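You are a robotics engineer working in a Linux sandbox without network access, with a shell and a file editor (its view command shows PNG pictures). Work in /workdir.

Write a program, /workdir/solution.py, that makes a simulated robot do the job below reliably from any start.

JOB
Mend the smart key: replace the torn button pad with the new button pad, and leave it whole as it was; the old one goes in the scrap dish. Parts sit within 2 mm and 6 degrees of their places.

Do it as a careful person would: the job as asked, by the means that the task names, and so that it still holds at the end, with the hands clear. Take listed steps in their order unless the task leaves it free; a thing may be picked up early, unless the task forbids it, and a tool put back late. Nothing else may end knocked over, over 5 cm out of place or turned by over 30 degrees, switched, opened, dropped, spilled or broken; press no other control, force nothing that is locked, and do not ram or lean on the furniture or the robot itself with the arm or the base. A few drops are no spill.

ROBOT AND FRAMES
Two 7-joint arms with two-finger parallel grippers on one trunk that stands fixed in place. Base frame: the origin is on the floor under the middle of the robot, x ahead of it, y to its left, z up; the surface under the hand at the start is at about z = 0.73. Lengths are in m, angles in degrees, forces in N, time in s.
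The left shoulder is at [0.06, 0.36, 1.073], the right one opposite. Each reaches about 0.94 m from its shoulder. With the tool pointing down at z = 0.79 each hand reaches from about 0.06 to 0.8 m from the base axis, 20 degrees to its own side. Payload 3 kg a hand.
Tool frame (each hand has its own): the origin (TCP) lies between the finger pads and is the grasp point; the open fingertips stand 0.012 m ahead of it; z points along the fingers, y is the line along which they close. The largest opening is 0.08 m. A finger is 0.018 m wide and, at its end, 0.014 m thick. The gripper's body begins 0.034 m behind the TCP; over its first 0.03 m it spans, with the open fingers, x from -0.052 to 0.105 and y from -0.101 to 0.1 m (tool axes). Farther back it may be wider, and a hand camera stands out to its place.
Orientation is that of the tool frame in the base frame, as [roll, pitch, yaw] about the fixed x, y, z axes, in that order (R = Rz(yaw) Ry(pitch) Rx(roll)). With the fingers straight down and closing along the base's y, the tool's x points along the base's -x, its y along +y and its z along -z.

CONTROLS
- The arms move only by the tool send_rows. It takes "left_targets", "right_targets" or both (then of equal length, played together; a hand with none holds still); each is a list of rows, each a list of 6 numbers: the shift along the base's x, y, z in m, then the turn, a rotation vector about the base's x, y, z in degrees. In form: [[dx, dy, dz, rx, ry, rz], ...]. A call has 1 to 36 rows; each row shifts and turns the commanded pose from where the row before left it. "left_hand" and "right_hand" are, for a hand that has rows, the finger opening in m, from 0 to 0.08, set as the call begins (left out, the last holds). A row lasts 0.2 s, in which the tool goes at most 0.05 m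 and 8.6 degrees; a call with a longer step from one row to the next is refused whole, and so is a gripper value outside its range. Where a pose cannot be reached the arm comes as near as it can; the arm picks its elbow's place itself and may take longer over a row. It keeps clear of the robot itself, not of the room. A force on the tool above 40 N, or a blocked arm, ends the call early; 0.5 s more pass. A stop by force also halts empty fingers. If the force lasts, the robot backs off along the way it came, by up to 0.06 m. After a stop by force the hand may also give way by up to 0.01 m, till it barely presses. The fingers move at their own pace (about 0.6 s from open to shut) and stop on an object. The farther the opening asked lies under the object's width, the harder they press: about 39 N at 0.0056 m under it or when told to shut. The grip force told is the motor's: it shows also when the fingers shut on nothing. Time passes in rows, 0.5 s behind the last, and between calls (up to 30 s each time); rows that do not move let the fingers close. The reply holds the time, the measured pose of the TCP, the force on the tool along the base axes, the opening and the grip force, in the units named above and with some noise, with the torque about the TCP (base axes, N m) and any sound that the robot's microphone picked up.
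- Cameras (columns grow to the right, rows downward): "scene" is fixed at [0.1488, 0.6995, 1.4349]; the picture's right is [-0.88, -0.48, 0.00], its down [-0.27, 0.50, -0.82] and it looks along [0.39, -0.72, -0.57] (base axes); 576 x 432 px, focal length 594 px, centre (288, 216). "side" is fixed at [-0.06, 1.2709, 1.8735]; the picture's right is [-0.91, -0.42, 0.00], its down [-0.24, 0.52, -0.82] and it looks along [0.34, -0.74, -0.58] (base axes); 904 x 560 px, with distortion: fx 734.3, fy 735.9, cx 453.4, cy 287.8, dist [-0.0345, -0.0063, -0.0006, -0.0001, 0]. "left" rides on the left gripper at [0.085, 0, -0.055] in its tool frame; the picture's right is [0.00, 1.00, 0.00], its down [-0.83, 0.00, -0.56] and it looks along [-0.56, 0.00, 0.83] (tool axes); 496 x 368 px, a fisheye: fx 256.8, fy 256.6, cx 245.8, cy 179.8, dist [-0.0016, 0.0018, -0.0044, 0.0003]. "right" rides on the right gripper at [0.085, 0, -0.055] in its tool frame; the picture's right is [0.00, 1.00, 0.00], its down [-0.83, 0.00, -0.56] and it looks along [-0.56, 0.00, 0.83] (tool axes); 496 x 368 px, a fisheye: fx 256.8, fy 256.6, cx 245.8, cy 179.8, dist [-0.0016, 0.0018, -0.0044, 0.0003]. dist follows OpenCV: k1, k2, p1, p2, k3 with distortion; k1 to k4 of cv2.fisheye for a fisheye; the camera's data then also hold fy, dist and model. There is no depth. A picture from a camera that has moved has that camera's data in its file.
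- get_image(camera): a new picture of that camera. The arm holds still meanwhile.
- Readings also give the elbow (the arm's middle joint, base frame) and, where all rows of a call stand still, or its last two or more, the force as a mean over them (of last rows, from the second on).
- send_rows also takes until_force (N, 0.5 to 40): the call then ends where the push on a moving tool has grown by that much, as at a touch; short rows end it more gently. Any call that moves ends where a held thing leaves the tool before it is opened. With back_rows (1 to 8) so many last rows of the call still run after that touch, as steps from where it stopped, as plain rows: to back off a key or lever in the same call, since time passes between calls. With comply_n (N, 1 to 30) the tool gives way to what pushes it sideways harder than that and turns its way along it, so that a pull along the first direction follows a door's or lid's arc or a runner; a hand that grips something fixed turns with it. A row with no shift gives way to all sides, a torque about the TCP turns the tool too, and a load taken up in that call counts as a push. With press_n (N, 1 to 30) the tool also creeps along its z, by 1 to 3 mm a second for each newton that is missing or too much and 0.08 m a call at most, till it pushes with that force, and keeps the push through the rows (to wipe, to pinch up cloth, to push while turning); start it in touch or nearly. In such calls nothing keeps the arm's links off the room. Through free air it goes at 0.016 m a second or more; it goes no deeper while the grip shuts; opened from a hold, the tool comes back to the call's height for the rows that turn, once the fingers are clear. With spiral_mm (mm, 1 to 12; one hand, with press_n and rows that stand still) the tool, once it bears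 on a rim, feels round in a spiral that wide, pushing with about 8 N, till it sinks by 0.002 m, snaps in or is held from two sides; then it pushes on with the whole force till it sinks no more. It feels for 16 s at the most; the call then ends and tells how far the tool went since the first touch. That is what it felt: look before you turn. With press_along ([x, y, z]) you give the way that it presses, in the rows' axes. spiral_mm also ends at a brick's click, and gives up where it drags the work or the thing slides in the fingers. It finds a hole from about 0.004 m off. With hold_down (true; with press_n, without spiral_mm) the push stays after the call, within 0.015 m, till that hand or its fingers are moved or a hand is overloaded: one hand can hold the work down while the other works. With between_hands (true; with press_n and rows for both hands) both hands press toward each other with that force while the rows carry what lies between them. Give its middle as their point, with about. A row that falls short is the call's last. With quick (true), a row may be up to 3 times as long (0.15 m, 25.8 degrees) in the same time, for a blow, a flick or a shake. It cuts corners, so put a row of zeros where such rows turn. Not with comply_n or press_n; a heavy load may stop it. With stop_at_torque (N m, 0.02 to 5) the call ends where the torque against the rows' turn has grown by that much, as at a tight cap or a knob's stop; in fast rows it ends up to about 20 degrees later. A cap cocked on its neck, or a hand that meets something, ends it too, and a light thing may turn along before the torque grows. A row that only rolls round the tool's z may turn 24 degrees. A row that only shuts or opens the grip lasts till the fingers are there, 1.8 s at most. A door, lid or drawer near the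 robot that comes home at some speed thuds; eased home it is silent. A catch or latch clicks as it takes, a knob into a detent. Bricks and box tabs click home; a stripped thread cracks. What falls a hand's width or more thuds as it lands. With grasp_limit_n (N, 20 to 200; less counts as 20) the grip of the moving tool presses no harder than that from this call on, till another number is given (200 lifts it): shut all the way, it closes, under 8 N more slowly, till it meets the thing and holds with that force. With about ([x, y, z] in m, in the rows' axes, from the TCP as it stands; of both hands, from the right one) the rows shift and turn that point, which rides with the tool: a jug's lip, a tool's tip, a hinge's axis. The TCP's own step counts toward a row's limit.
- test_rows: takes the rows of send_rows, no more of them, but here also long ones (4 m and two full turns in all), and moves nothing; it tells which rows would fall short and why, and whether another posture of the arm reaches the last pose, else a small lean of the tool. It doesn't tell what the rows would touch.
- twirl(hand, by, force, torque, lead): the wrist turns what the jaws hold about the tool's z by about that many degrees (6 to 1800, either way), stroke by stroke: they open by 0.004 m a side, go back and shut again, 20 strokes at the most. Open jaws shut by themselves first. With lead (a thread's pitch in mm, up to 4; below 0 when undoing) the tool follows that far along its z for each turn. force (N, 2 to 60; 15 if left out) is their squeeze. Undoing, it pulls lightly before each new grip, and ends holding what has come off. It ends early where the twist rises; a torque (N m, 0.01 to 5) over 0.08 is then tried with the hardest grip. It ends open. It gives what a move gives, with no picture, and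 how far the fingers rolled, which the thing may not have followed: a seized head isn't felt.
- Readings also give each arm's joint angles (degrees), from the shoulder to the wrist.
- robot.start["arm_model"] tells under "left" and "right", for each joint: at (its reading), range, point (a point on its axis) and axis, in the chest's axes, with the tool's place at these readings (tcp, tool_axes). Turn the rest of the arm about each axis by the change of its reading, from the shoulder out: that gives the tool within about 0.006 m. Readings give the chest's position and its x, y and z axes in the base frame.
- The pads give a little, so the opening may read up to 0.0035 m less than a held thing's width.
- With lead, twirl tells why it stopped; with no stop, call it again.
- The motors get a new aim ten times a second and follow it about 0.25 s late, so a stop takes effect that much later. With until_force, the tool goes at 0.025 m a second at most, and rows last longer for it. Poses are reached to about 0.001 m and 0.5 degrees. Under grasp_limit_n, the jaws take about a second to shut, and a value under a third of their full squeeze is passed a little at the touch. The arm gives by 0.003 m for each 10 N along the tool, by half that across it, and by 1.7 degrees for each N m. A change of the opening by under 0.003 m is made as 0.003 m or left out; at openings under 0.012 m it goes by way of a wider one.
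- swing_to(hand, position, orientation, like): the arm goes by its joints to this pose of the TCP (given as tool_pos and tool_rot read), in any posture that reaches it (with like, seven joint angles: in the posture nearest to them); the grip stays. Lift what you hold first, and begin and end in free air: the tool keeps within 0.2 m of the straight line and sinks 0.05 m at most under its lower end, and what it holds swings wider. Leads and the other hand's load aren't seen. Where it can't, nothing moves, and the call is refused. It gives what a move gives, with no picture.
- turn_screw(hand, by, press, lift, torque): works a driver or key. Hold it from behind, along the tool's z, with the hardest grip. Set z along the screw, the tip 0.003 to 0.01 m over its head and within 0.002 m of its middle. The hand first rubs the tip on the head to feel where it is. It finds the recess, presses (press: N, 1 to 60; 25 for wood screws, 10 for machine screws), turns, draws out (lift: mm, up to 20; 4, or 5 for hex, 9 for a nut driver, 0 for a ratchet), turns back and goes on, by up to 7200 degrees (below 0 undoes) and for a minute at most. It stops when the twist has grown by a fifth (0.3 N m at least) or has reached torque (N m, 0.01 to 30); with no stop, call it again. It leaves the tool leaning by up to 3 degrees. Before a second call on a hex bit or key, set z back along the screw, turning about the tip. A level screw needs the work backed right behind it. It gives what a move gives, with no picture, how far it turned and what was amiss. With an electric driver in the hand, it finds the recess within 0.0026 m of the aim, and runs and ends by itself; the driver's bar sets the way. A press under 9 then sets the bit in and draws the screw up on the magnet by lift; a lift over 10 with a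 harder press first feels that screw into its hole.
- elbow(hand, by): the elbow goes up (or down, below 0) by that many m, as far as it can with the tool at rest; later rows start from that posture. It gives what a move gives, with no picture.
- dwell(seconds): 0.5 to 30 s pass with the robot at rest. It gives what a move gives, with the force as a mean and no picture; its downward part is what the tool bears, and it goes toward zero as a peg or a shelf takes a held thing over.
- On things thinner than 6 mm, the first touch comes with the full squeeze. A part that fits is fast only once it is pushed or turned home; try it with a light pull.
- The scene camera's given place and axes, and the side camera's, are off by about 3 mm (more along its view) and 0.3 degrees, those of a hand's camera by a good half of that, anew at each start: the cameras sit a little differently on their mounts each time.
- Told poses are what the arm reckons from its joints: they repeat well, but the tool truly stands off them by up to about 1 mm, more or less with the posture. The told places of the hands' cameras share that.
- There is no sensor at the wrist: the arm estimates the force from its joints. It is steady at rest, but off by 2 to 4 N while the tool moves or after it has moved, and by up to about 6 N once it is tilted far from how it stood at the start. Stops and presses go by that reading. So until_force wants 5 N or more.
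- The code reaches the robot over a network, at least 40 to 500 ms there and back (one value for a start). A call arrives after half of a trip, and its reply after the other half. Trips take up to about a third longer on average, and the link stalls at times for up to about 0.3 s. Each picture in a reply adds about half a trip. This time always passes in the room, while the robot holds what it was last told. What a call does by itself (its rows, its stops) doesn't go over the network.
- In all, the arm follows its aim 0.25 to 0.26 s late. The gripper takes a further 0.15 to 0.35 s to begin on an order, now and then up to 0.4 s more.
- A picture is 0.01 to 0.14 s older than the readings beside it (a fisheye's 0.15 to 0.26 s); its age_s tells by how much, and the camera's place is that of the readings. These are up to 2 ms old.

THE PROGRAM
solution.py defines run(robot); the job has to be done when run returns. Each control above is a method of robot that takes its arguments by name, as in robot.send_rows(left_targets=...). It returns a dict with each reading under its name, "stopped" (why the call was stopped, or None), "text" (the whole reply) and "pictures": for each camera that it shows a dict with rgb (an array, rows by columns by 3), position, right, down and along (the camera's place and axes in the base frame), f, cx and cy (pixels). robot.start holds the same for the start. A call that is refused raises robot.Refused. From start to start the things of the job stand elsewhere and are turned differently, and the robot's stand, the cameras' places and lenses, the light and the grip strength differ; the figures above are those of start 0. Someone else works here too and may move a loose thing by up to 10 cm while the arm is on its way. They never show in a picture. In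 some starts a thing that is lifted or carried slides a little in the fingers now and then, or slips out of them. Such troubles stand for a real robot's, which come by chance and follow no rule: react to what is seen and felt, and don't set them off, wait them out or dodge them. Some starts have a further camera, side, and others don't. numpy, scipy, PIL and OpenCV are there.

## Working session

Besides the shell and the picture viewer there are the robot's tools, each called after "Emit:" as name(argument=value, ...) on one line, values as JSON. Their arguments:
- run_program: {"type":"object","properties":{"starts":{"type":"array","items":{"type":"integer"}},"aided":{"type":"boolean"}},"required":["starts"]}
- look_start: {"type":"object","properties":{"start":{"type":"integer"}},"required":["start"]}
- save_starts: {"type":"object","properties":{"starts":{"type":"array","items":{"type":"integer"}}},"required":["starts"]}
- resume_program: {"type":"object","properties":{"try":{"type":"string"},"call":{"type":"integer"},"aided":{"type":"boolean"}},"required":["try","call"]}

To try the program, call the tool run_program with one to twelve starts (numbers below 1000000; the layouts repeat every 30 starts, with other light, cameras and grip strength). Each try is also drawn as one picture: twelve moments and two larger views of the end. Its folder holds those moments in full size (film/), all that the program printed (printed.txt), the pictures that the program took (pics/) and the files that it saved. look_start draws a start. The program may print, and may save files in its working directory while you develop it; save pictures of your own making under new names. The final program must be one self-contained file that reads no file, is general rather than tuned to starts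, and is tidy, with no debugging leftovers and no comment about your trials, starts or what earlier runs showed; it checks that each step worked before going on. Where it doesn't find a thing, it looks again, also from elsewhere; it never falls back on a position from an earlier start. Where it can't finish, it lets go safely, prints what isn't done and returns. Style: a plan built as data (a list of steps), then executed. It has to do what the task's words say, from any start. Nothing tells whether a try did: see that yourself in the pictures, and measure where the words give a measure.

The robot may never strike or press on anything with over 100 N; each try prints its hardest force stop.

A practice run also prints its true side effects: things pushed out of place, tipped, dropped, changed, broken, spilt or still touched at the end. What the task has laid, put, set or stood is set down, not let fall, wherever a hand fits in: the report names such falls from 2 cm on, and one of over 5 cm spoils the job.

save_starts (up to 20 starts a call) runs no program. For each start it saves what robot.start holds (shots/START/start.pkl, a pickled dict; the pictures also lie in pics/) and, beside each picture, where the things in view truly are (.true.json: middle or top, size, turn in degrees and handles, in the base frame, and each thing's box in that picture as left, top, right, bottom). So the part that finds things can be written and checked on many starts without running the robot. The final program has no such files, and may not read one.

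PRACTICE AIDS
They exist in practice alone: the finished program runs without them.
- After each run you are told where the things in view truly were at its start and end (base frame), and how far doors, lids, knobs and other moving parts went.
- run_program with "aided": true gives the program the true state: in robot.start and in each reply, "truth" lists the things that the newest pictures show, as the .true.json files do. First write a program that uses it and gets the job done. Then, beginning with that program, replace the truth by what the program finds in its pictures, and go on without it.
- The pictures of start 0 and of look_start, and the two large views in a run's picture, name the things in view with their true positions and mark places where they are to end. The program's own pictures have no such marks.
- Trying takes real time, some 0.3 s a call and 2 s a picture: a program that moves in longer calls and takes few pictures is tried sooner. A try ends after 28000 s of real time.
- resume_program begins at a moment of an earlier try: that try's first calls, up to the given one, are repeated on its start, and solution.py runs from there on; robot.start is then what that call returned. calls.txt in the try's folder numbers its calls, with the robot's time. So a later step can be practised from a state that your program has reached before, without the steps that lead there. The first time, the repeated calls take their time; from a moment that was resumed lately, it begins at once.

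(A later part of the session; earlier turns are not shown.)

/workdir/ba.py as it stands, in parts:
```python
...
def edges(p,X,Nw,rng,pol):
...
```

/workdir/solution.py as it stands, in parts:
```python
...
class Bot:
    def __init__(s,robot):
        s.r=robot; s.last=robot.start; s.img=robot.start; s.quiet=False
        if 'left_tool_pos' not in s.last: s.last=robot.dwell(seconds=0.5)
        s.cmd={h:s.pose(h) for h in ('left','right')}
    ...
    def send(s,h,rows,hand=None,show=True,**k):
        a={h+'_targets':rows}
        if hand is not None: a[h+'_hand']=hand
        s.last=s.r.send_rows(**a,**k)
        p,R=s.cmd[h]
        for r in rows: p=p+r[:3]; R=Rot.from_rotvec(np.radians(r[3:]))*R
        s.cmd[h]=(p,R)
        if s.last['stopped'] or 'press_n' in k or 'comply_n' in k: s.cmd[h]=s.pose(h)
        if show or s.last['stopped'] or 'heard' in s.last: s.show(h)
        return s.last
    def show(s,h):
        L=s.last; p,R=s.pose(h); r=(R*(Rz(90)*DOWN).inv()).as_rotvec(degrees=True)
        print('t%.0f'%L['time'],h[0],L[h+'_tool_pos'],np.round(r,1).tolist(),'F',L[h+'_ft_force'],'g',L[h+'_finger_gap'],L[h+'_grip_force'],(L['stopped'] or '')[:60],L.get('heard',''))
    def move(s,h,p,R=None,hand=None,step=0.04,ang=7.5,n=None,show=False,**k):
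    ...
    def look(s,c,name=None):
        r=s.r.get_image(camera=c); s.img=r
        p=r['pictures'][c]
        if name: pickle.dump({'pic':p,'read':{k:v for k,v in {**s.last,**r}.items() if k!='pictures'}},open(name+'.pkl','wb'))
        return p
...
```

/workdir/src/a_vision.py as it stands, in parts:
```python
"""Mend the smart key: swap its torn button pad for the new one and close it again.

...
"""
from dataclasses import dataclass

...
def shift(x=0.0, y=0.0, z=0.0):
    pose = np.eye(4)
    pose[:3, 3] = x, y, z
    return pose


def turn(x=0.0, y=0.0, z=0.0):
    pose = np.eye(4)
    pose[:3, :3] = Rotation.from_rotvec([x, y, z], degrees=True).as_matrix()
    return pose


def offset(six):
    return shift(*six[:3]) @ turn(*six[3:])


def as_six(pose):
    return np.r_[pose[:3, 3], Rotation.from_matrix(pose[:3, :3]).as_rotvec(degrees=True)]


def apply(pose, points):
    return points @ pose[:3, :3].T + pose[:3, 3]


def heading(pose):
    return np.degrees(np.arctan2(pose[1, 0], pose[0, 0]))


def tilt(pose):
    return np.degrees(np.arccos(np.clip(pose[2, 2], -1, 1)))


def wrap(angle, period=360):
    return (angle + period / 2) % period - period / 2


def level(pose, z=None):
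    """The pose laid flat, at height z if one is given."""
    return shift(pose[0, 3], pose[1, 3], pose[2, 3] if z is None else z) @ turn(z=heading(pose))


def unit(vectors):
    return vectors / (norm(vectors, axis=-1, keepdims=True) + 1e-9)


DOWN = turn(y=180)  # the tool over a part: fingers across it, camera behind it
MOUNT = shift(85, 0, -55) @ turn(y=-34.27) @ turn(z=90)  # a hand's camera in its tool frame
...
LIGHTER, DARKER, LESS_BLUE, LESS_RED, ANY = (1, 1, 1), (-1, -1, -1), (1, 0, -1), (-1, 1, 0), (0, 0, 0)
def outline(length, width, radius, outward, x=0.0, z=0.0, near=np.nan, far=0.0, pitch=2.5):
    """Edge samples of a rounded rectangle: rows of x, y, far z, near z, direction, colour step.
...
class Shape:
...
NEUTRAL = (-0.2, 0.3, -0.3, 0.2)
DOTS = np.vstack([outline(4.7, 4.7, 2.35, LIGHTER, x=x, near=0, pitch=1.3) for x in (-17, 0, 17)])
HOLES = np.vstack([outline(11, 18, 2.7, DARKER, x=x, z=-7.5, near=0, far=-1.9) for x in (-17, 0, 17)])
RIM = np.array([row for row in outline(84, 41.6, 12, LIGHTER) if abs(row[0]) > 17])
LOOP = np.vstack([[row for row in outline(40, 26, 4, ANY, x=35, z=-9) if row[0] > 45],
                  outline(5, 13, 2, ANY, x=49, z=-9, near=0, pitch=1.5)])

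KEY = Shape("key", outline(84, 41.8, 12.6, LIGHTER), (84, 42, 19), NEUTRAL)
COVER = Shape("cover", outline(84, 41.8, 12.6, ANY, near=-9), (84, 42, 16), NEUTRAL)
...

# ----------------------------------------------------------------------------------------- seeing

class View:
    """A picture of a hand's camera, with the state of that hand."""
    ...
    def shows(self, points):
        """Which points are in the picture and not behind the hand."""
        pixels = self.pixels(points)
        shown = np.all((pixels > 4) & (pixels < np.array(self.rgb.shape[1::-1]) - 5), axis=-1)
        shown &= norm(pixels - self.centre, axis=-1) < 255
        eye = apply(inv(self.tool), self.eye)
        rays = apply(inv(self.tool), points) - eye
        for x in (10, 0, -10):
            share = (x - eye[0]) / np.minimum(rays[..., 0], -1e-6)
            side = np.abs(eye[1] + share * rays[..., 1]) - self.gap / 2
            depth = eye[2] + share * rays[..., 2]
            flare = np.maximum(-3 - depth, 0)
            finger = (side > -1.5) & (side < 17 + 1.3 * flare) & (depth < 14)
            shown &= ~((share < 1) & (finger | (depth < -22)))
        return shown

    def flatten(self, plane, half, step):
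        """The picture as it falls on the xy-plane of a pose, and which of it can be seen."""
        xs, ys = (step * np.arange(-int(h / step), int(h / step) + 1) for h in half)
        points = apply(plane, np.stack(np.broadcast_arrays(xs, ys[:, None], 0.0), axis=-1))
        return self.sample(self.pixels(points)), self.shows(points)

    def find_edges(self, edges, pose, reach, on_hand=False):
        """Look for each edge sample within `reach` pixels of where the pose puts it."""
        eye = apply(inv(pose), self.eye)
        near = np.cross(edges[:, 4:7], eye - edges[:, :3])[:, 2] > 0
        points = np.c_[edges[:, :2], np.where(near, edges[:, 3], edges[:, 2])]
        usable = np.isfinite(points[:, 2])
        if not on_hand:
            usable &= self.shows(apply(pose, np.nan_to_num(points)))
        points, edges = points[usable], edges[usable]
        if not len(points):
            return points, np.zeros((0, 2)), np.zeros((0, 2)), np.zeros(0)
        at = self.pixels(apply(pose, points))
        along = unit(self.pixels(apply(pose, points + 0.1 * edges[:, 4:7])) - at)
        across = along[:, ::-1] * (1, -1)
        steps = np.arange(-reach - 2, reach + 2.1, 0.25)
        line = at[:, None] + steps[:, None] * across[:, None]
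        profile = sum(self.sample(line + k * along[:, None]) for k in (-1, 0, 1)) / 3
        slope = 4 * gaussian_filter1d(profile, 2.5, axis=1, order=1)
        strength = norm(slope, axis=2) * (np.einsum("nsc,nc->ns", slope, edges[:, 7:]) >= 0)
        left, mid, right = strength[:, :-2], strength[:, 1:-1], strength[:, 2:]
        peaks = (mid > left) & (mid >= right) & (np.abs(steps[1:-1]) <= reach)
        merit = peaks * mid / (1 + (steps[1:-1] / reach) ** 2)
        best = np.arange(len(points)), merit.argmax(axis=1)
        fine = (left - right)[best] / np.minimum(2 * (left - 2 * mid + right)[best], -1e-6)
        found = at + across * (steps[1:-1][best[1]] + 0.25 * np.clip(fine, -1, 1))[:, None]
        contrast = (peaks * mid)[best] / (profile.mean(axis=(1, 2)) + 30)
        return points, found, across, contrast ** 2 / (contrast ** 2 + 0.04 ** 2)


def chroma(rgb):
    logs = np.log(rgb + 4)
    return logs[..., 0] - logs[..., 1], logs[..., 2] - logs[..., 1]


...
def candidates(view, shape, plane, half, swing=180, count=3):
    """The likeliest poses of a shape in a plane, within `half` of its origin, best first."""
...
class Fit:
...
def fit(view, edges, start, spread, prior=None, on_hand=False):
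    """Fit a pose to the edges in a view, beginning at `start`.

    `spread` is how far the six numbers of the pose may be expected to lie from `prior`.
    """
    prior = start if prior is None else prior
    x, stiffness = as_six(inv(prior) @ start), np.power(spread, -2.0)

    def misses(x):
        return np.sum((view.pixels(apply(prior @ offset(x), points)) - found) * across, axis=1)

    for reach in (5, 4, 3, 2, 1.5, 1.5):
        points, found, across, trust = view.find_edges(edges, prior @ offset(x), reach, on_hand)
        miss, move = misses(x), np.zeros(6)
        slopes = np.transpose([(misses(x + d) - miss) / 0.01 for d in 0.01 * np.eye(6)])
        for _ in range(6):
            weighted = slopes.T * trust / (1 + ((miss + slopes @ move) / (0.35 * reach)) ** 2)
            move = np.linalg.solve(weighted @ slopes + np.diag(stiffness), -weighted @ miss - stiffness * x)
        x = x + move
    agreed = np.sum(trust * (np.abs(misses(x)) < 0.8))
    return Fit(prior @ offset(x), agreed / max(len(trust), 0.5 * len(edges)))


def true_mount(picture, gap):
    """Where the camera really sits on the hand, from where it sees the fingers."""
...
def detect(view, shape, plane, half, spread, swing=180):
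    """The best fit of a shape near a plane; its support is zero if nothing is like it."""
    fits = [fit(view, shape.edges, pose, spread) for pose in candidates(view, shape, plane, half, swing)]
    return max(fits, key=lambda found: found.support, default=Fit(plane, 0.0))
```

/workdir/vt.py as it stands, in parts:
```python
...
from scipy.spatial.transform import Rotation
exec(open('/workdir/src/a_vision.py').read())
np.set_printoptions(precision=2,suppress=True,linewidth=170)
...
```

View /workdir/v/a.png

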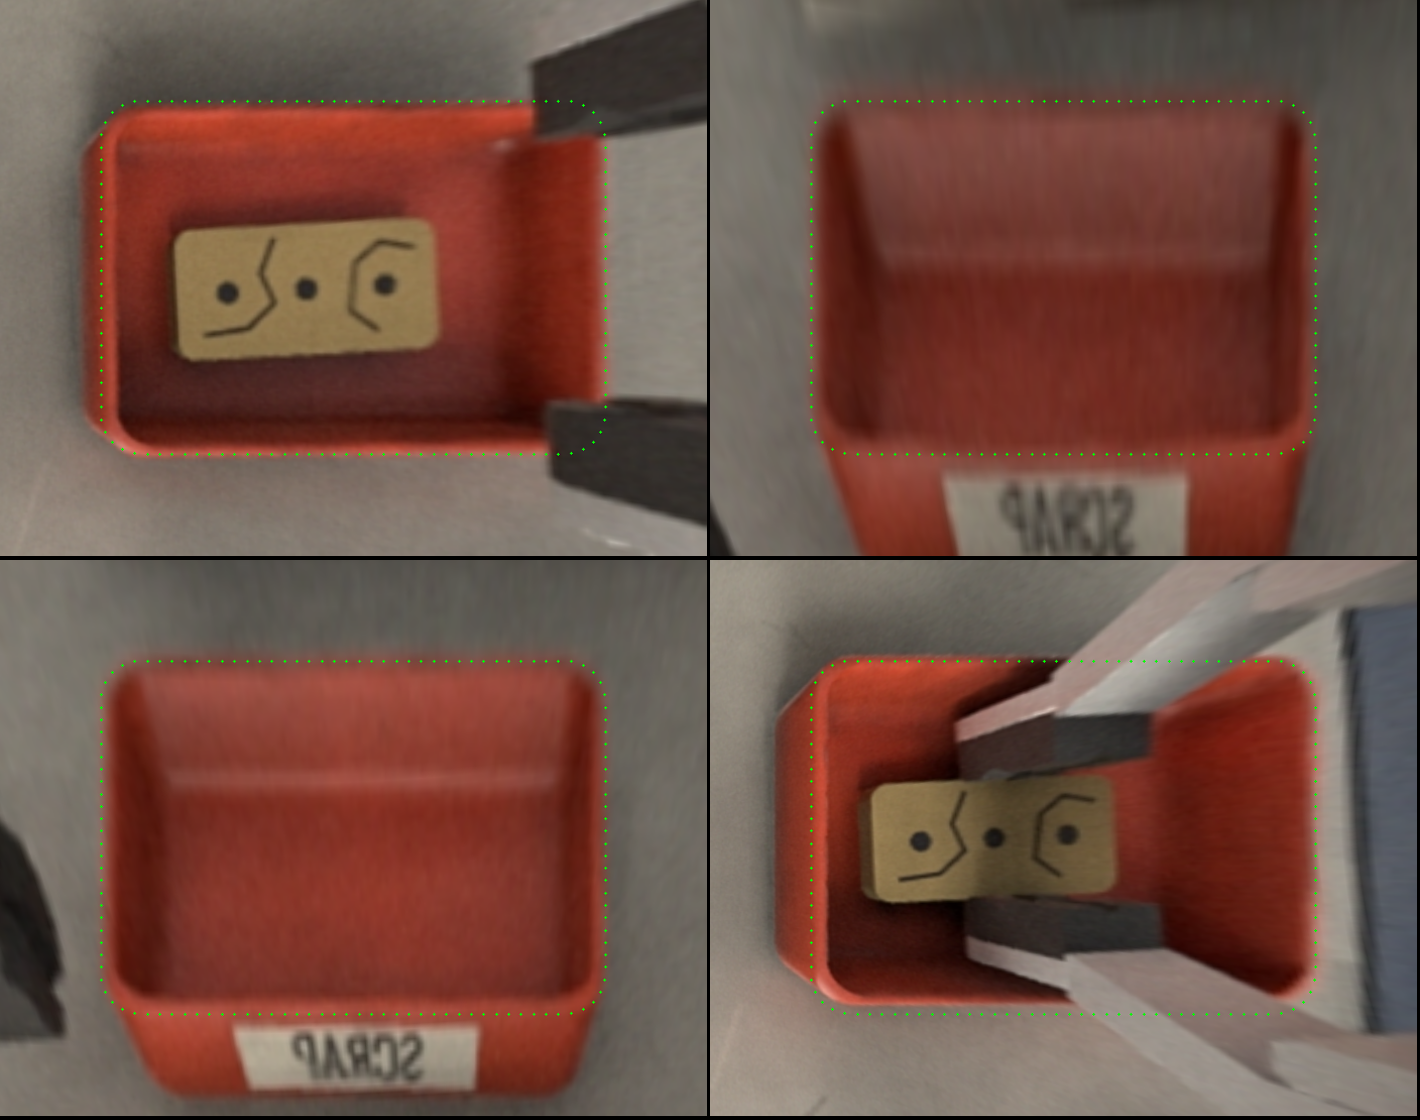

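```bash
cd /workdir; python3 - <<'E'
s=open('src/a_vision.py').read()
def rep(a,b):
    global s
    assert s.count(a)==1,a
    s=s.replace(a,b)
a=s.index('KEY = Shape('); b=s.index('\n\n# ----------------------------------------------------------------------------------------- seeing')
s=s[:a]+'''KEY = Shape("key", outline(84, 41.9, 12.4, LIGHTER), (84, 42, 19), NEUTRAL)
COVER = Shape("cover", outline(84, 41.9, 12.4, ANY, near=-8.6), (84, 42, 16), NEUTRAL)
SHELL = Shape("shell", RIM, (84, 42, 10), (-9, 9, -9, 9))
EMPTY_SHELL = replace(SHELL, name="empty shell", edges=np.vstack([RIM, HOLES]))
BOARD = Shape("board", np.vstack([outline(77, 35.2, 8.7, DARKER, near=-2.1),
                                  outline(19, 19, 0.5, LIGHTER, x=19, near=0)]),
              (77, 35, 4), NEUTRAL, 360)
OLD_PAD = Shape("torn pad", np.vstack([outline(56, 28.1, 4.3, ANY), DOTS]),
                (56, 28, 6.5), (0.0, 0.35, -0.9, -0.28))
NEW_PAD = Shape("new pad", np.vstack([outline(56, 28.1, 4.3, LESS_BLUE, near=-3.9), DOTS]),
                (56, 28, 6.5), (-1.2, -0.18, 0.22, 1.2))
SQUEEZED_PAD = replace(NEW_PAD, edges=np.vstack([outline(56, 27.3, 4.3, LESS_BLUE, near=-3.9), DOTS]))
DISH = Shape("scrap dish", np.vstack([outline(99.5, 69.5, 8, LESS_RED, pitch=4),
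                                      outline(92, 62, 6, LESS_RED, far=np.nan, near=-20, pitch=4)]),
             (100, 70, 20), (0.5, 3, -2, 0.1))
'''+s[b:]
rep('from dataclasses import dataclass','from dataclasses import dataclass, replace')
rep('outline(84, 41.6, 12, LIGHTER)','outline(84, 41.7, 12.1, LIGHTER)')
rep('(finger | (depth < -22))','(finger | (depth < -24 - 0.4 * x))')
rep("near = np.cross(edges[:, 4:7], eye - edges[:, :3])[:, 2] > 0","near = (eye[1] - edges[:, 1]) * edges[:, 4] > (eye[0] - edges[:, 0]) * edges[:, 5]")
rep("    return Fit(prior @ offset(x), agreed / max(len(trust), 0.5 * len(edges)))","    return Fit(prior @ offset(x), agreed / max(len(trust), 0.5 * np.isfinite(edges[:, 2]).sum()))")
open('src/a_vision.py','w').write(s)
E
cat > src/b_motion.py <<'E'


# ----------------------------------------------------------------------------------------- moving

TIP = 12.5  # from the tool's origin to the fingertips
REACH = 775  # how far from its shoulder an upright hand works
STILL = np.zeros(6)


class Trouble(Exception):
    """Something did not go as it should."""


class Arm:
    def __init__(self, robot, side, readings):
        self.robot, self.side, self.readings = robot, side, readings
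        self.sign = 1 if side == "left" else -1
        self.shoulder = np.array([60.0, 360 * self.sign])
        self.mount = MOUNT
        self.heard = ""

    @property
    def pose(self):
        pose = shift(*1000 * np.asarray(self.readings[self.side + "_tool_pos"]))
        pose[:3, :3] = Rotation.from_euler("xyz", self.readings[self.side + "_tool_rot"], degrees=True).as_matrix()
        return pose

    @property
    def gap(self):
        return 1000 * self.readings[self.side + "_finger_gap"]

    @property
    def force(self):
        return np.asarray(self.readings[self.side + "_ft_force"])

    def send(self, rows, opening=None, **options):
        """Play rows of mm and degrees; returns why they were stopped, if they were."""
        options[self.side + "_targets"] = (np.array(rows) * (0.001, 0.001, 0.001, 1, 1, 1)).tolist()
        if opening is not None:
            options[self.side + "_hand"] = opening / 1000
        reply = self.robot.send_rows(**options)
        self.readings.update(reply)
        self.heard += str(reply.get("heard") or "")
        return reply["stopped"]

    def rows_to(self, goal, pace):
        way = goal[:3, 3] - self.pose[:3, 3]
        spin = as_six(goal @ inv(self.pose))[3:]
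        count = min(35, 1 + int(max(norm(way) / pace, norm(spin) / 7)))
        return [np.r_[way, spin] / count] * count

    def move(self, goal, pace=35, opening=None):
        stopped = self.send(self.rows_to(goal, pace) + [STILL], opening)
        if stopped:
            raise Trouble(stopped)

    def settle(self, goal, within=0.3, pace=12):
        """Move to a pose and correct what is left over."""
        self.move(goal, pace)
        for _ in range(4):
            miss = goal[:3, 3] - self.pose[:3, 3]
            if norm(miss * (1, 1, 0.5)) < within and norm(as_six(goal @ inv(self.pose))[3:]) < 0.45:
                return
            self.move(shift(*-0.25 * miss) @ goal)
        if norm(goal[:3, 3] - self.pose[:3, 3]) > 2:
            raise Trouble(f"the {self.side} hand does not get where it should")

    def rise(self, height, pace=12):
        if height > self.pose[2, 3] + 1:
            self.move(shift(z=height - self.pose[2, 3]) @ self.pose, pace)

    def travel(self, goal, over, pace=35, opening=None):
        """Go up to the height `over`, across, and down to the goal."""
        self.rise(max(over, goal[2, 3]), pace)
        above = shift(z=max(self.pose[2, 3] - goal[2, 3], 0)) @ goal
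        start, end = (wrap(heading(pose @ DOWN) + 90 * self.sign) for pose in (self.pose, goal))
        if abs(end - start) > 160:
            self.move(shift(*self.pose[:3, 3]) @ turn(z=-90 * self.sign) @ DOWN)
        self.move(above, pace, opening)
        if above[2, 3] > goal[2, 3] + 2:
            self.move(goal, pace)

    def feel(self, goal, force=6, pace=1.0):
        """Creep toward a pose; tells whether the hand met something on the way."""
        stopped = self.send(self.rows_to(goal, pace), until_force=force)
        if stopped and "force" not in stopped:
            raise Trouble(stopped)
        return bool(stopped)

    def grip(self, opening, squeeze=200):
        self.send([STILL] * (5 if opening else 8), opening, grasp_limit_n=squeeze)

    def reachable(self, pose):
        """The pose, drawn toward the shoulder if it lies too far out."""
        out = pose[:2, 3] - self.shoulder
        return shift(*-unit(out) * max(norm(out) - REACH, 0)) @ pose

    def picture(self):
        return self.robot.get_image(camera=self.side)["pictures"][self.side]

    def look(self):
        return View(self.picture(), self.pose, self.gap, self.mount)

    def calibrate(self):
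        """Find the camera's true place on the hand, moving on while the fingers are hard to see."""
        for _ in range(4):
            found = true_mount(self.picture(), self.gap)
            log("mount", self.side, found.pose[:3, 3] - MOUNT[:3, 3], found.support)  #DEV
            if found.support > 0.8:
                self.mount = found.pose
                return
            self.move(shift(-40, 0, 10) @ self.pose, opening=70)
        raise Trouble(f"the {self.side} camera does not show the fingers")


# ---------------------------------------------------------------------------------------- the job

@dataclass(frozen=True, eq=False)
class Part:
    shape: Shape
    in_hand: Shape
    seat: float  # its top over the shell's rim when it is home
    entry: float  # how far over home it stands when it has missed its seat
    bite: tuple  # how far below its top the fingertips go: at least, and where there is room
    opening: float
    squeeze: float = 200


PARTS = {
    "cover": Part(COVER, COVER, 8.8, 7.0, (8, 13), 52),
    "board": Part(BOARD, BOARD, 0.5, 3.5, (3.1, 6), 40),
    "torn pad": Part(OLD_PAD, OLD_PAD, -3.6, 2.6, (2, 3.3), 35, 20),
    "new pad": Part(NEW_PAD, SQUEEZED_PAD, -3.6, 2.6, (2, 3.3), 35, 20),
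}
TABLE = 730
KEY_TOP = 41  # over the table
LOOKOUTS = ((400, -40), (490, 40), (400, 150), (400, -200), (560, -100), (300, 0))
NUDGES = ((0, 0), (0, 0), (0.9, 0), (-0.9, 0), (0, 0.9), (0, -0.9), (1.8, 0), (-1.8, 0),
          (1, 1), (-1, -1), (1, -1), (-1, 1))
LYING = (5, 5, 3, 2, 2, 5)
SEEN = 0.6  # the support from which a fit counts


class Job:
    def __init__(self, robot):
        readings = dict(robot.start)
        self.work, self.aide = (Arm(robot, side, readings) for side in ("right", "left"))
        self.places = {}  # where each thing was last seen
        self.spots = {}  # where parts are laid aside
        self.shell = None
        self.overview = None
        self.held = None  # the part in the working hand
        self.hold = None  # its pose in the tool frame

    # looking

    @property
    def clear(self):
        """The height at which the empty hand passes over the key."""
        return self.places["key"][2, 3] + TIP + 12

    def stand_by(self, arm):
        arm.travel(shift(400, 520 * arm.sign, 1020) @ turn(z=-45 * arm.sign) @ DOWN, 0, opening=80)

    def look_out(self, x, y):
        self.work.travel(shift(x, y, 1020) @ DOWN, 0, opening=80)
        return self.work.look()

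    def look_over(self, pose, ahead=50, height=35, opening=None):
        goal = level(pose) @ shift(ahead, 0, height) @ DOWN
        goal[2, 3] = max(goal[2, 3], self.clear - 8)
        self.work.travel(self.work.reachable(goal), self.clear, opening=opening)
        return self.work.look()

    def locate(self, shape, opening=None, ahead=50):
        """Measure a thing from close by; if it is gone from its place, search round it."""
        guess = level(self.places[shape.name])
        wider = [lambda: self.look_over(guess, 0, 150), *(lambda xy=xy: self.look_out(*xy) for xy in LOOKOUTS)]
        target = guess
        for look in wider:
            for _ in range(2):
                view = self.look_over(target, ahead, opening=opening)
                found = detect(view, shape, level(target), (12, 12), LYING, swing=15)
                log("close", shape.name, found)  #DEV
                if found.support < SEEN:
                    found = self.spot(view, shape, target, (110, 110))
                    if found.support < SEEN:
                        break
                elif norm(found.pose[:2, 3] - target[:2, 3]) < 8:
                    self.places[shape.name] = found.pose
                    return found.pose
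                target = found.pose
            found = self.spot(look(), shape, guess, (170, 170))
            if found.support >= SEEN:
                target = found.pose
        raise Trouble(f"the {shape.name} is nowhere to be seen")

    def spot(self, view, shape, guess, half):
        found = detect(view, shape, level(guess), half, LYING)
        log("wide", shape.name, found)  #DEV
        return found

    def find_key(self):
        """Look down on the table till two pictures agree on a key."""
        for arm in (self.work, self.aide):
            arm.calibrate()
        self.stand_by(self.aide)
        views = []
        for x, y in LOOKOUTS:
            view = self.look_out(x, y)
            for other in views:
                for pose in candidates(other, KEY, shift(500, 0, TABLE + KEY_TOP), (220, 250), count=6):
                    first = fit(other, KEY.edges, pose, (5, 5, 0.5, 0.3, 0.3, 5))
                    second = detect(view, KEY, level(first.pose), (5, 5), (2, 2, 0.5, 0.3, 0.3, 3), swing=0)
                    log("key", first, second)  #DEV
                    apart = norm(first.pose[:2, 3] - second.pose[:2, 3])
                    if min(first.support, second.support) > 0.5 and apart < 6:
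                        self.places["key"], self.overview = level(second.pose), [*views, view]
                        return
            views.append(view)
        raise Trouble("the key is nowhere to be seen")

    def find_loop(self):
        """See which end of the key has the loop; the hand on that side will hold it."""
        key = self.places["key"]
        key = key @ turn(z=180 * (key[1, 0] < 0))
        for ahead in (40, 10, 55):
            view = self.look_over(key @ turn(z=-90), ahead, 50)
            found = detect(view, KEY, key, (15, 15), LYING, swing=10)
            ends = [level(found.pose) @ turn(z=z) for z in (0, 180)]
            supports = [fit(view, LOOP, end, np.full(6, 0.3)).support for end in ends]
            log("loop", found, supports)  #DEV
            if found.support > 0.5 and abs(supports[0] - supports[1]) > 0.15:
                break
        else:
            raise Trouble("the key's loop cannot be made out")
        self.places["key"] = ends[np.argmax(supports)]
        if self.places["key"][1, 0] * self.aide.sign < 0:
            self.stand_by(self.work)
            self.work, self.aide = self.aide, self.work

    def find_things(self):
        """Find the new pad, the dish, and room on the mat for the cover and the board."""
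        key = self.places["key"]
        table = key @ shift(z=-KEY_TOP)
        for view in (*self.overview, *LOOKOUTS):
            view = view if isinstance(view, View) else self.look_out(*view)
            for shape in (NEW_PAD, DISH):
                if shape.name not in self.places:
                    found = self.spot(view, shape, table @ shift(z=20), (200, 280))
                    if found.support >= SEEN:
                        self.places[shape.name] = found.pose
            self.spots = self.spots or self.room_on_mat(view, table @ shift(z=2))
            if self.spots and {NEW_PAD.name, DISH.name} <= set(self.places):
                return
        raise Trouble("the new pad, the scrap dish or the mat is nowhere to be seen")

    def room_on_mat(self, view, mat):
        step, half = 2, 150
        flat, shown = view.flatten(mat, (step * half, step * half), step)
        red, blue = chroma(cv2.GaussianBlur(flat, (0, 0), 1.5))
        bluer = blue - red - np.median((blue - red)[half - 40:half + 40, half - 40:half + 40])
        free = cv2.medianBlur(np.uint8(shown & (bluer > 0.12) & (bluer < 0.6)), 5)
        room = cv2.erode(free, np.ones((186 // step, 112 // step), np.uint8), borderValue=0)
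        cells = step * (np.argwhere(room)[:, ::-1] - half)
        if not len(cells):
            return {}
        points = apply(mat, np.c_[cells, np.zeros(len(cells))])
        best = cells[np.argmin(norm(cells, axis=1) + norm(points[:, :2] - self.work.shoulder, axis=1))]
        spots = sorted((mat @ shift(best[0], best[1] + y) for y in (-43, 43)),
                       key=lambda spot: norm(spot[:2, 3] - mat[:2, 3]))
        log("spots", *spots)  #DEV
        return dict(zip(("board", "cover"), spots))

    def inspect(self, name=None):
        """Look into the shell; returns the pose of the named part relative to its seat, if it is there."""
        shape = SHELL if name else EMPTY_SHELL
        for ahead in (50, 40, 55):
            view = self.look_over(self.shell, ahead)
            found = detect(view, shape, self.shell, (6, 6), (2, 2, 1, 0.5, 0.5, 2), swing=4)
            log("inspect", shape.name, found)  #DEV
            if found.support >= SEEN:
                break
        else:
            raise Trouble(f"the {shape.name} cannot be made out")
        self.shell = level(found.pose)
        if name:
            home = self.shell @ shift(z=PARTS[name].seat)
            found = detect(view, PARTS[name].shape, home, (10, 10), LYING, swing=10)
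            log("inside", name, found, inv(home) @ found.pose)  #DEV
            if found.support >= SEEN:
                self.places[name] = found.pose
                return inv(home) @ found.pose
        return None

    def check_hold(self):
        """See how the part lies in the fingers now."""
        shape, view = PARTS[self.held].in_hand, self.work.look()
        expected = view.tool @ self.hold
        firm = detect(view, shape, expected, (8, 2), (2, 0.5, 0.2, 0.3, 0.4, 1), swing=0)
        loose = max((detect(view, shape, expected @ turn(y=y), (12, 2), (4, 1, 3, 1, 6, 1.5), swing=0)
                     for y in (0, -12, 12)), key=lambda found: found.support)
        slid = as_six(inv(expected) @ loose.pose)
        log("hold", self.held, "firm", as_six(inv(expected) @ firm.pose), firm.support, "loose", slid, loose.support)  #DEV
        sank = abs(slid[2]) > 1.2 or abs(slid[4]) > 1.8
        found = loose if sank and loose.support > firm.support else firm
        if found.support > 0.5:
            self.hold = inv(view.tool) @ found.pose

    # handling

    def close_on(self, name, pose):
        part, arm = PARTS[name], self.work
        arm.grip(0, part.squeeze)
        self.held, self.hold = name, inv(arm.pose) @ pose
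        self.hold[1, 3] = 0
        self.check_grip()

    def check_grip(self):
        width = PARTS[self.held].shape.size[1]
        if not width - 4.5 < self.work.gap < width + 1.5:
            raise Trouble(f"the {self.held} is not in the fingers")

    def pick(self, name, pose=None):
        part, arm = PARTS[name], self.work
        if self.held == name:
            return
        pose = self.locate(part.shape, part.opening) if pose is None else pose
        on_top = level(pose) @ shift(z=TIP) @ DOWN
        arm.travel(shift(z=10) @ on_top, self.clear, opening=part.opening)
        arm.settle(shift(z=2) @ on_top, within=0.5)
        arm.feel(shift(z=-part.bite[1]) @ on_top)
        log("bite", name, on_top[2, 3] - arm.pose[2, 3], arm.pose[:2, 3] - on_top[:2, 3])  #DEV
        if on_top[2, 3] - arm.pose[2, 3] < part.bite[0]:
            raise Trouble(f"the fingers do not get down beside the {name}")
        self.close_on(name, pose)

    def carry(self, goal):
        """Take the held part to a pose, just high enough to pass over the key."""
        part, arm = PARTS[self.held], self.work
        hanging = max(TIP, arm.pose[2, 3] - (arm.pose @ self.hold)[2, 3] + part.shape.size[2])
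        over = self.shell[2, 3] + hanging + (12 if self.held == "cover" else 7)
        arm.rise(over, pace=5)
        self.check_grip()
        arm.travel(goal @ inv(self.hold), over, pace=15)
        self.check_grip()
        self.places[self.held] = goal

    def release(self):
        part = PARTS[self.held]
        self.places[self.held] = self.work.pose @ self.hold
        self.work.grip(part.opening)
        self.held = None
        self.work.rise(self.clear)

    def set_down(self, goal):
        """Lower the held part until it rests near the goal, and let go."""
        self.carry(shift(z=12) @ goal)
        if not self.work.feel(shift(z=-4) @ goal @ inv(self.hold)):
            raise Trouble(f"there is nothing under the {self.held}")
        self.release()

    # steps

    def pull_cover(self):
        """One hand pinches the loop while the other pulls the cover off."""
        work, aide = self.work, self.aide
        key = level(self.locate(KEY))
        self.shell = key @ shift(z=-PARTS["cover"].seat)
        grasp = key @ shift(z=1) @ turn(y=-25) @ DOWN
        pinch = key @ shift(58.5, 0, -7.5) @ turn(y=35) @ turn(z=180) @ DOWN
        approach = shift(z=20) @ pinch @ shift(z=-50)
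        work.travel(shift(z=35) @ grasp, self.clear, opening=PARTS["cover"].opening)
        work.settle(grasp, within=0.5)
        aide.travel(shift(z=60) @ key @ shift(40) @ inv(key) @ approach, 0, opening=36)
        aide.move(approach)
        aide.settle(pinch @ shift(z=-12), within=0.6)
        aide.feel(pinch, force=8, pace=2)
        aide.settle(pinch, within=0.5)
        aide.grip(0)
        if not 22 < aide.gap < 28:
            raise Trouble("the loop is not in the fingers")
        aide.move(shift(z=-1.5) @ aide.pose)
        self.close_on("cover", key)
        work.heard, start = "", work.pose[2, 3]
        for _ in range(12):
            work.send([(0, 0, 1, 0, 0, 0)] * 2 + [STILL])
            log("pull", work.pose[2, 3] - start, work.force, aide.force, work.heard)  #DEV
            if work.heard:
                break
        else:
            raise Trouble("the cover does not come off")
        work.move(shift(z=20) @ grasp, pace=4)
        self.check_grip()
        aide.move(pinch)
        aide.grip(36)
        aide.move(approach, pace=15)
        aide.move(shift(z=60) @ key @ shift(40) @ inv(key) @ approach)
        self.stand_by(aide)

    def lay_aside(self, name):
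        part = PARTS[name]
        if self.held != name:
            self.inspect(name)
            self.pick(name, self.places[name])
        lean = max(tilt(self.work.pose @ DOWN) - 12, 0)
        self.set_down(self.spots[name] @ shift(z=part.shape.size[2] + lean / 4) @ turn(y=lean))
        self.locate(part.shape)

    def scrap(self, name):
        self.places[DISH.name] = self.places[DISH.name]
        dish = self.find_dish()
        self.inspect(name)
        self.pick(name, self.places[name])
        facing = level(dish) @ turn(z=wrap(heading(dish), 90) - heading(dish))
        self.carry(shift(z=18) @ facing)
        found = detect(self.work.look(), DISH, dish, (10, 10), (5, 5, 1, 0.5, 0.5, 5), swing=10)
        log("dish", found)  #DEV
        self.set_down(shift(z=-9.5) @ facing)
        found = detect(self.work.look(), OLD_PAD, shift(z=-9.5) @ facing, (20, 20), LYING)
        log("scrapped", found)  #DEV

    def find_dish(self):
        dish = self.places[DISH.name]
        facing = level(dish) @ turn(z=wrap(heading(dish), 90) - heading(dish))
        view = self.look_over(facing, 0, 70)
        found = detect(view, DISH, level(dish), (110, 110), (5, 5, 2, 0.5, 0.5, 5))
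        log("dish", found)  #DEV
        if found.support < SEEN:
            raise Trouble("the dish is gone")
        self.places[DISH.name] = found.pose
        return found.pose

    def insert(self, name):
        part, arm = PARTS[name], self.work
        self.pick(name)
        home = self.shell @ shift(z=part.seat)
        self.carry(shift(z=part.entry + 6) @ home)
        self.check_hold()
        arm.heard = ""
        for x, y in NUDGES:
            goal = home @ shift(x, y) @ inv(self.hold)
            arm.settle(shift(z=part.entry + 1.2) @ goal, pace=3)
            before = arm.pose  #DEV
            arm.feel(shift(z=-2) @ goal)
            self.check_grip()
            proud = (arm.pose @ self.hold)[2, 3] - home[2, 3]
            log("insert", name, (x, y), (inv(home) @ before @ self.hold)[:2, 3], as_six(inv(home) @ arm.pose @ self.hold))  #DEV
            if proud < (2.5 if name == "cover" else 1.2):
                return
            arm.move(shift(z=2) @ arm.pose)
        raise Trouble(f"the {name} does not go into its seat")

    def seat(self, name):
        if name == "new pad":
            self.inspect()
        self.insert(name)
        self.release()
        off = self.inspect(name)
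        if off is None or norm(off[:2, 3]) > 1.7 or off[2, 3] > 1.2 or tilt(off) > 2.5:
            raise Trouble(f"the {name} is not in its seat")

    def close_key(self):
        arm = self.work
        self.insert("cover")
        rest, idle = arm.pose, arm.force[2]
        while not arm.heard and arm.force[2] - idle < 28:
            if arm.send([(0, 0, -1, 0, 0, 0)] * 2 + [STILL] * 2):
                break
            log("press", arm.pose[2, 3] - rest[2, 3], arm.force, arm.heard)  #DEV
        arm.send([(0, 0, -1, 0, 0, 0)] * 2 + [STILL] * 2)
        log("press", (arm.pose @ self.hold)[2, 3] - self.shell[2, 3], arm.force, arm.heard)  #DEV
        for _ in range(10):
            if arm.force[2] - idle < 4:
                break
            arm.send([(0, 0, 1, 0, 0, 0)] * 2 + [STILL])
        self.release()
        self.locate(KEY)

    def withdraw(self):
        self.work.rise(950, 35)


PLAN = [
    ("find the key", Job.find_key),
    ("find the key's loop", Job.find_loop),
    ("find the new pad, the dish and room on the mat", Job.find_things),
    ("pull the cover off", Job.pull_cover),
    ("lay the cover on the mat", Job.lay_aside, "cover"),
    ("lay the board with its cell on the mat", Job.lay_aside, "board"),
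    ("put the torn pad in the scrap dish", Job.scrap, "torn pad"),
    ("seat the new pad", Job.seat, "new pad"),
    ("seat the board with its cell", Job.seat, "board"),
    ("snap the cover on", Job.close_key),
    ("take the hands away", Job.withdraw),
]


def run(robot):
    robot = spy(robot)  #DEV
    job = Job(robot)
    for title, step, *arguments in PLAN:
        log("==", title)  #DEV
        try:
            step(job, *arguments)
        except Trouble as trouble:
            print("not done:", title, trouble)
            post_mortem(job)  #DEV
            return
    print("done")
E
cat > src/c_dev.py <<'E'


import pickle, time
np.set_printoptions(precision=2, suppress=True, linewidth=200)
LOG = open("log.txt", "w")
def fmt(a):
    if isinstance(a, Fit): return fmt(a.pose) + "@%.2f" % a.support
    if isinstance(a, np.ndarray) and a.shape == (4, 4):
        return str(np.r_[a[:3, 3], heading(a), as_six(inv(level(a)) @ a)[3:5]].round(1).tolist())
    if isinstance(a, np.ndarray): return str(a.round(2).tolist())
    if isinstance(a, (float, np.floating)): return "%.2f" % a
    if isinstance(a, list): return "[" + " ".join(map(fmt, a)) + "]"
    return str(a)
def log(*a):
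    LOG.write(" ".join(map(fmt, a)) + "\n"); LOG.flush()
class spy:
    def __init__(s, robot):
        s.robot, s.n, s.seen = robot, 0, {}
        s.start = robot.start
        s.Refused = robot.Refused
        s.last = {k: v for k, v in robot.start.items() if k not in ("pictures", "arm_model")}
    def __getattr__(s, name):
        def call(**k):
            r = getattr(s.robot, name)(**k); s.n += 1
            s.last.update({a: b for a, b in r.items() if a != "pictures"})
            if name == "get_image":
                c = k["camera"]; p = dict(r["pictures"][c])
                pickle.dump({"pic": p, "read": s.last, "side": c}, open("p%03d.pkl" % s.n, "wb"))
                out = []
                for t in r.get("truth", []):
                    n = t["name"].replace("smart key ", "").replace("button ", "")
                    if any(w in n for w in ("cover", "shell", "pad", "board", "carrier", "cell", "dish")) and "centre" in t:
                        v = [round(1000 * x) for x in t["centre"]] + [round(t.get("yaw", 0)), t.get("tilt", 0)]
                        if n not in s.seen or np.abs(np.subtract(v, s.seen[n])).max() > 1: out.append("%s%s" % (n, v)); s.seen[n] = v
                log("   #%d pic %s t%.0f" % (s.n, c, s.last["time"]), *out)
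            elif name == "send_rows":
                h = "left" if "left_targets" in k else "right"; L = s.last
                st = (r["stopped"] or "")
                st = "TOUCH" if "force on the tool changed" in st else st
                log("      #%d %s n%d" % (s.n, h[0], len(k[h + "_targets"])), 1000 * np.array(L[h + "_tool_pos"]), "F", L[h + "_ft_force"], "g %.1f/%.0f" % (1000 * L[h + "_finger_gap"], L[h + "_grip_force"]), st, r.get("heard", ""))
            else:
                log("      #%d" % s.n, name, r["text"][:300].replace("\n", " | "))
            return r
        return call
def post_mortem(job):
    job.work.look()
    job.work.robot.get_image(camera="scene")
E
cat > build.sh <<'E'
#!/bin/bash
# build.sh dev|final
cd /workdir
if [ "$1" = final ]; then cat src/a_vision.py src/b_motion.py | grep -v '#DEV$' > solution.py; else cat src/a_vision.py src/b_motion.py src/c_dev.py > solution.py; fi
python3 -m py_compile solution.py && wc -l solution.py
E
chmod +x build.sh; ./build.sh dev
```

```text
855 solution.py
```

Emit:
run_program(starts=[1], aided=true)

```text
start 1: the program ran to its end; ended at 60 s after 45 calls; force stops 0; side effects: sk shell is still touched; sk cover is still touched; picture: runs/016_start1/film.png
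truly, at the start (base frame, m): new button pad middle [0.38, 0.006, 0.747], turned -115.0 degrees; smart key cover middle [0.465, -0.01, 0.763], turned -90.0 degrees; scrap top [0.552, -0.033, 0.734], turned -82.0 degrees; polishing cloth middle [0.507, 0.353, 0.755], its own corners [[0.464, 0.328, 0.748], [0.518, 0.255, 0.733], [0.56, 0.352, 0.733], [0.444, 0.466, 0.733]], 22% lying open; open plastic bag middle [0.8, -0.195, 0.789]; smart key leaflet middle [0.793, 0.108, 0.863], turned -90.0 degrees; small plastic bag middle [0.808, -0.302, 0.744]; small plastic bag middle [0.813, -0.385, 0.744]; yellow screwdriver middle [0.795, -0.507, 0.75], turned 92.0 degrees; blue screwdriver middle [0.836, -0.505, 0.749], turned 98.0 degrees; scrap dish middle [0.552, -0.033, 0.74], turned -82.0 degrees; work board middle [0.938, -0.372, 0.736], turned 89.0 degrees; smart key shell middle [0.465, -0.003, 0.757], turned -90.0 degrees
truly, at the end (base frame, m): new button pad middle [0.38, 0.006, 0.747], turned -115.0 degrees; smart key circuit board middle [0.465, -0.01, 0.761], turned -91.0 degrees; cell carrier middle [0.465, -0.01, 0.763], turned -91.0 degrees; large coin cell middle [0.464, -0.024, 0.765], turned -91.0 degrees; smart key cover middle [0.464, -0.009, 0.787], turned -91.0 degrees; scrap top [0.552, -0.033, 0.734], turned -82.0 degrees; smart key shell middle [0.465, -0.004, 0.757], turned -91.0 degrees; pad rest middle [0.38, 0.006, 0.738], turned -115.0 degrees; scrap dish middle [0.552, -0.033, 0.74], turned -82.0 degrees; polishing cloth middle [0.507, 0.353, 0.755], its own corners [[0.464, 0.328, 0.748], [0.518, 0.255, 0.733], [0.56, 0.352, 0.733], [0.444, 0.466, 0.733]], 22% lying open; smart key leaflet middle [0.793, 0.108, 0.863], turned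 -90.0 degrees; open plastic bag middle [0.8, -0.195, 0.789]
not done: pull the cover off the cover does not come off
```

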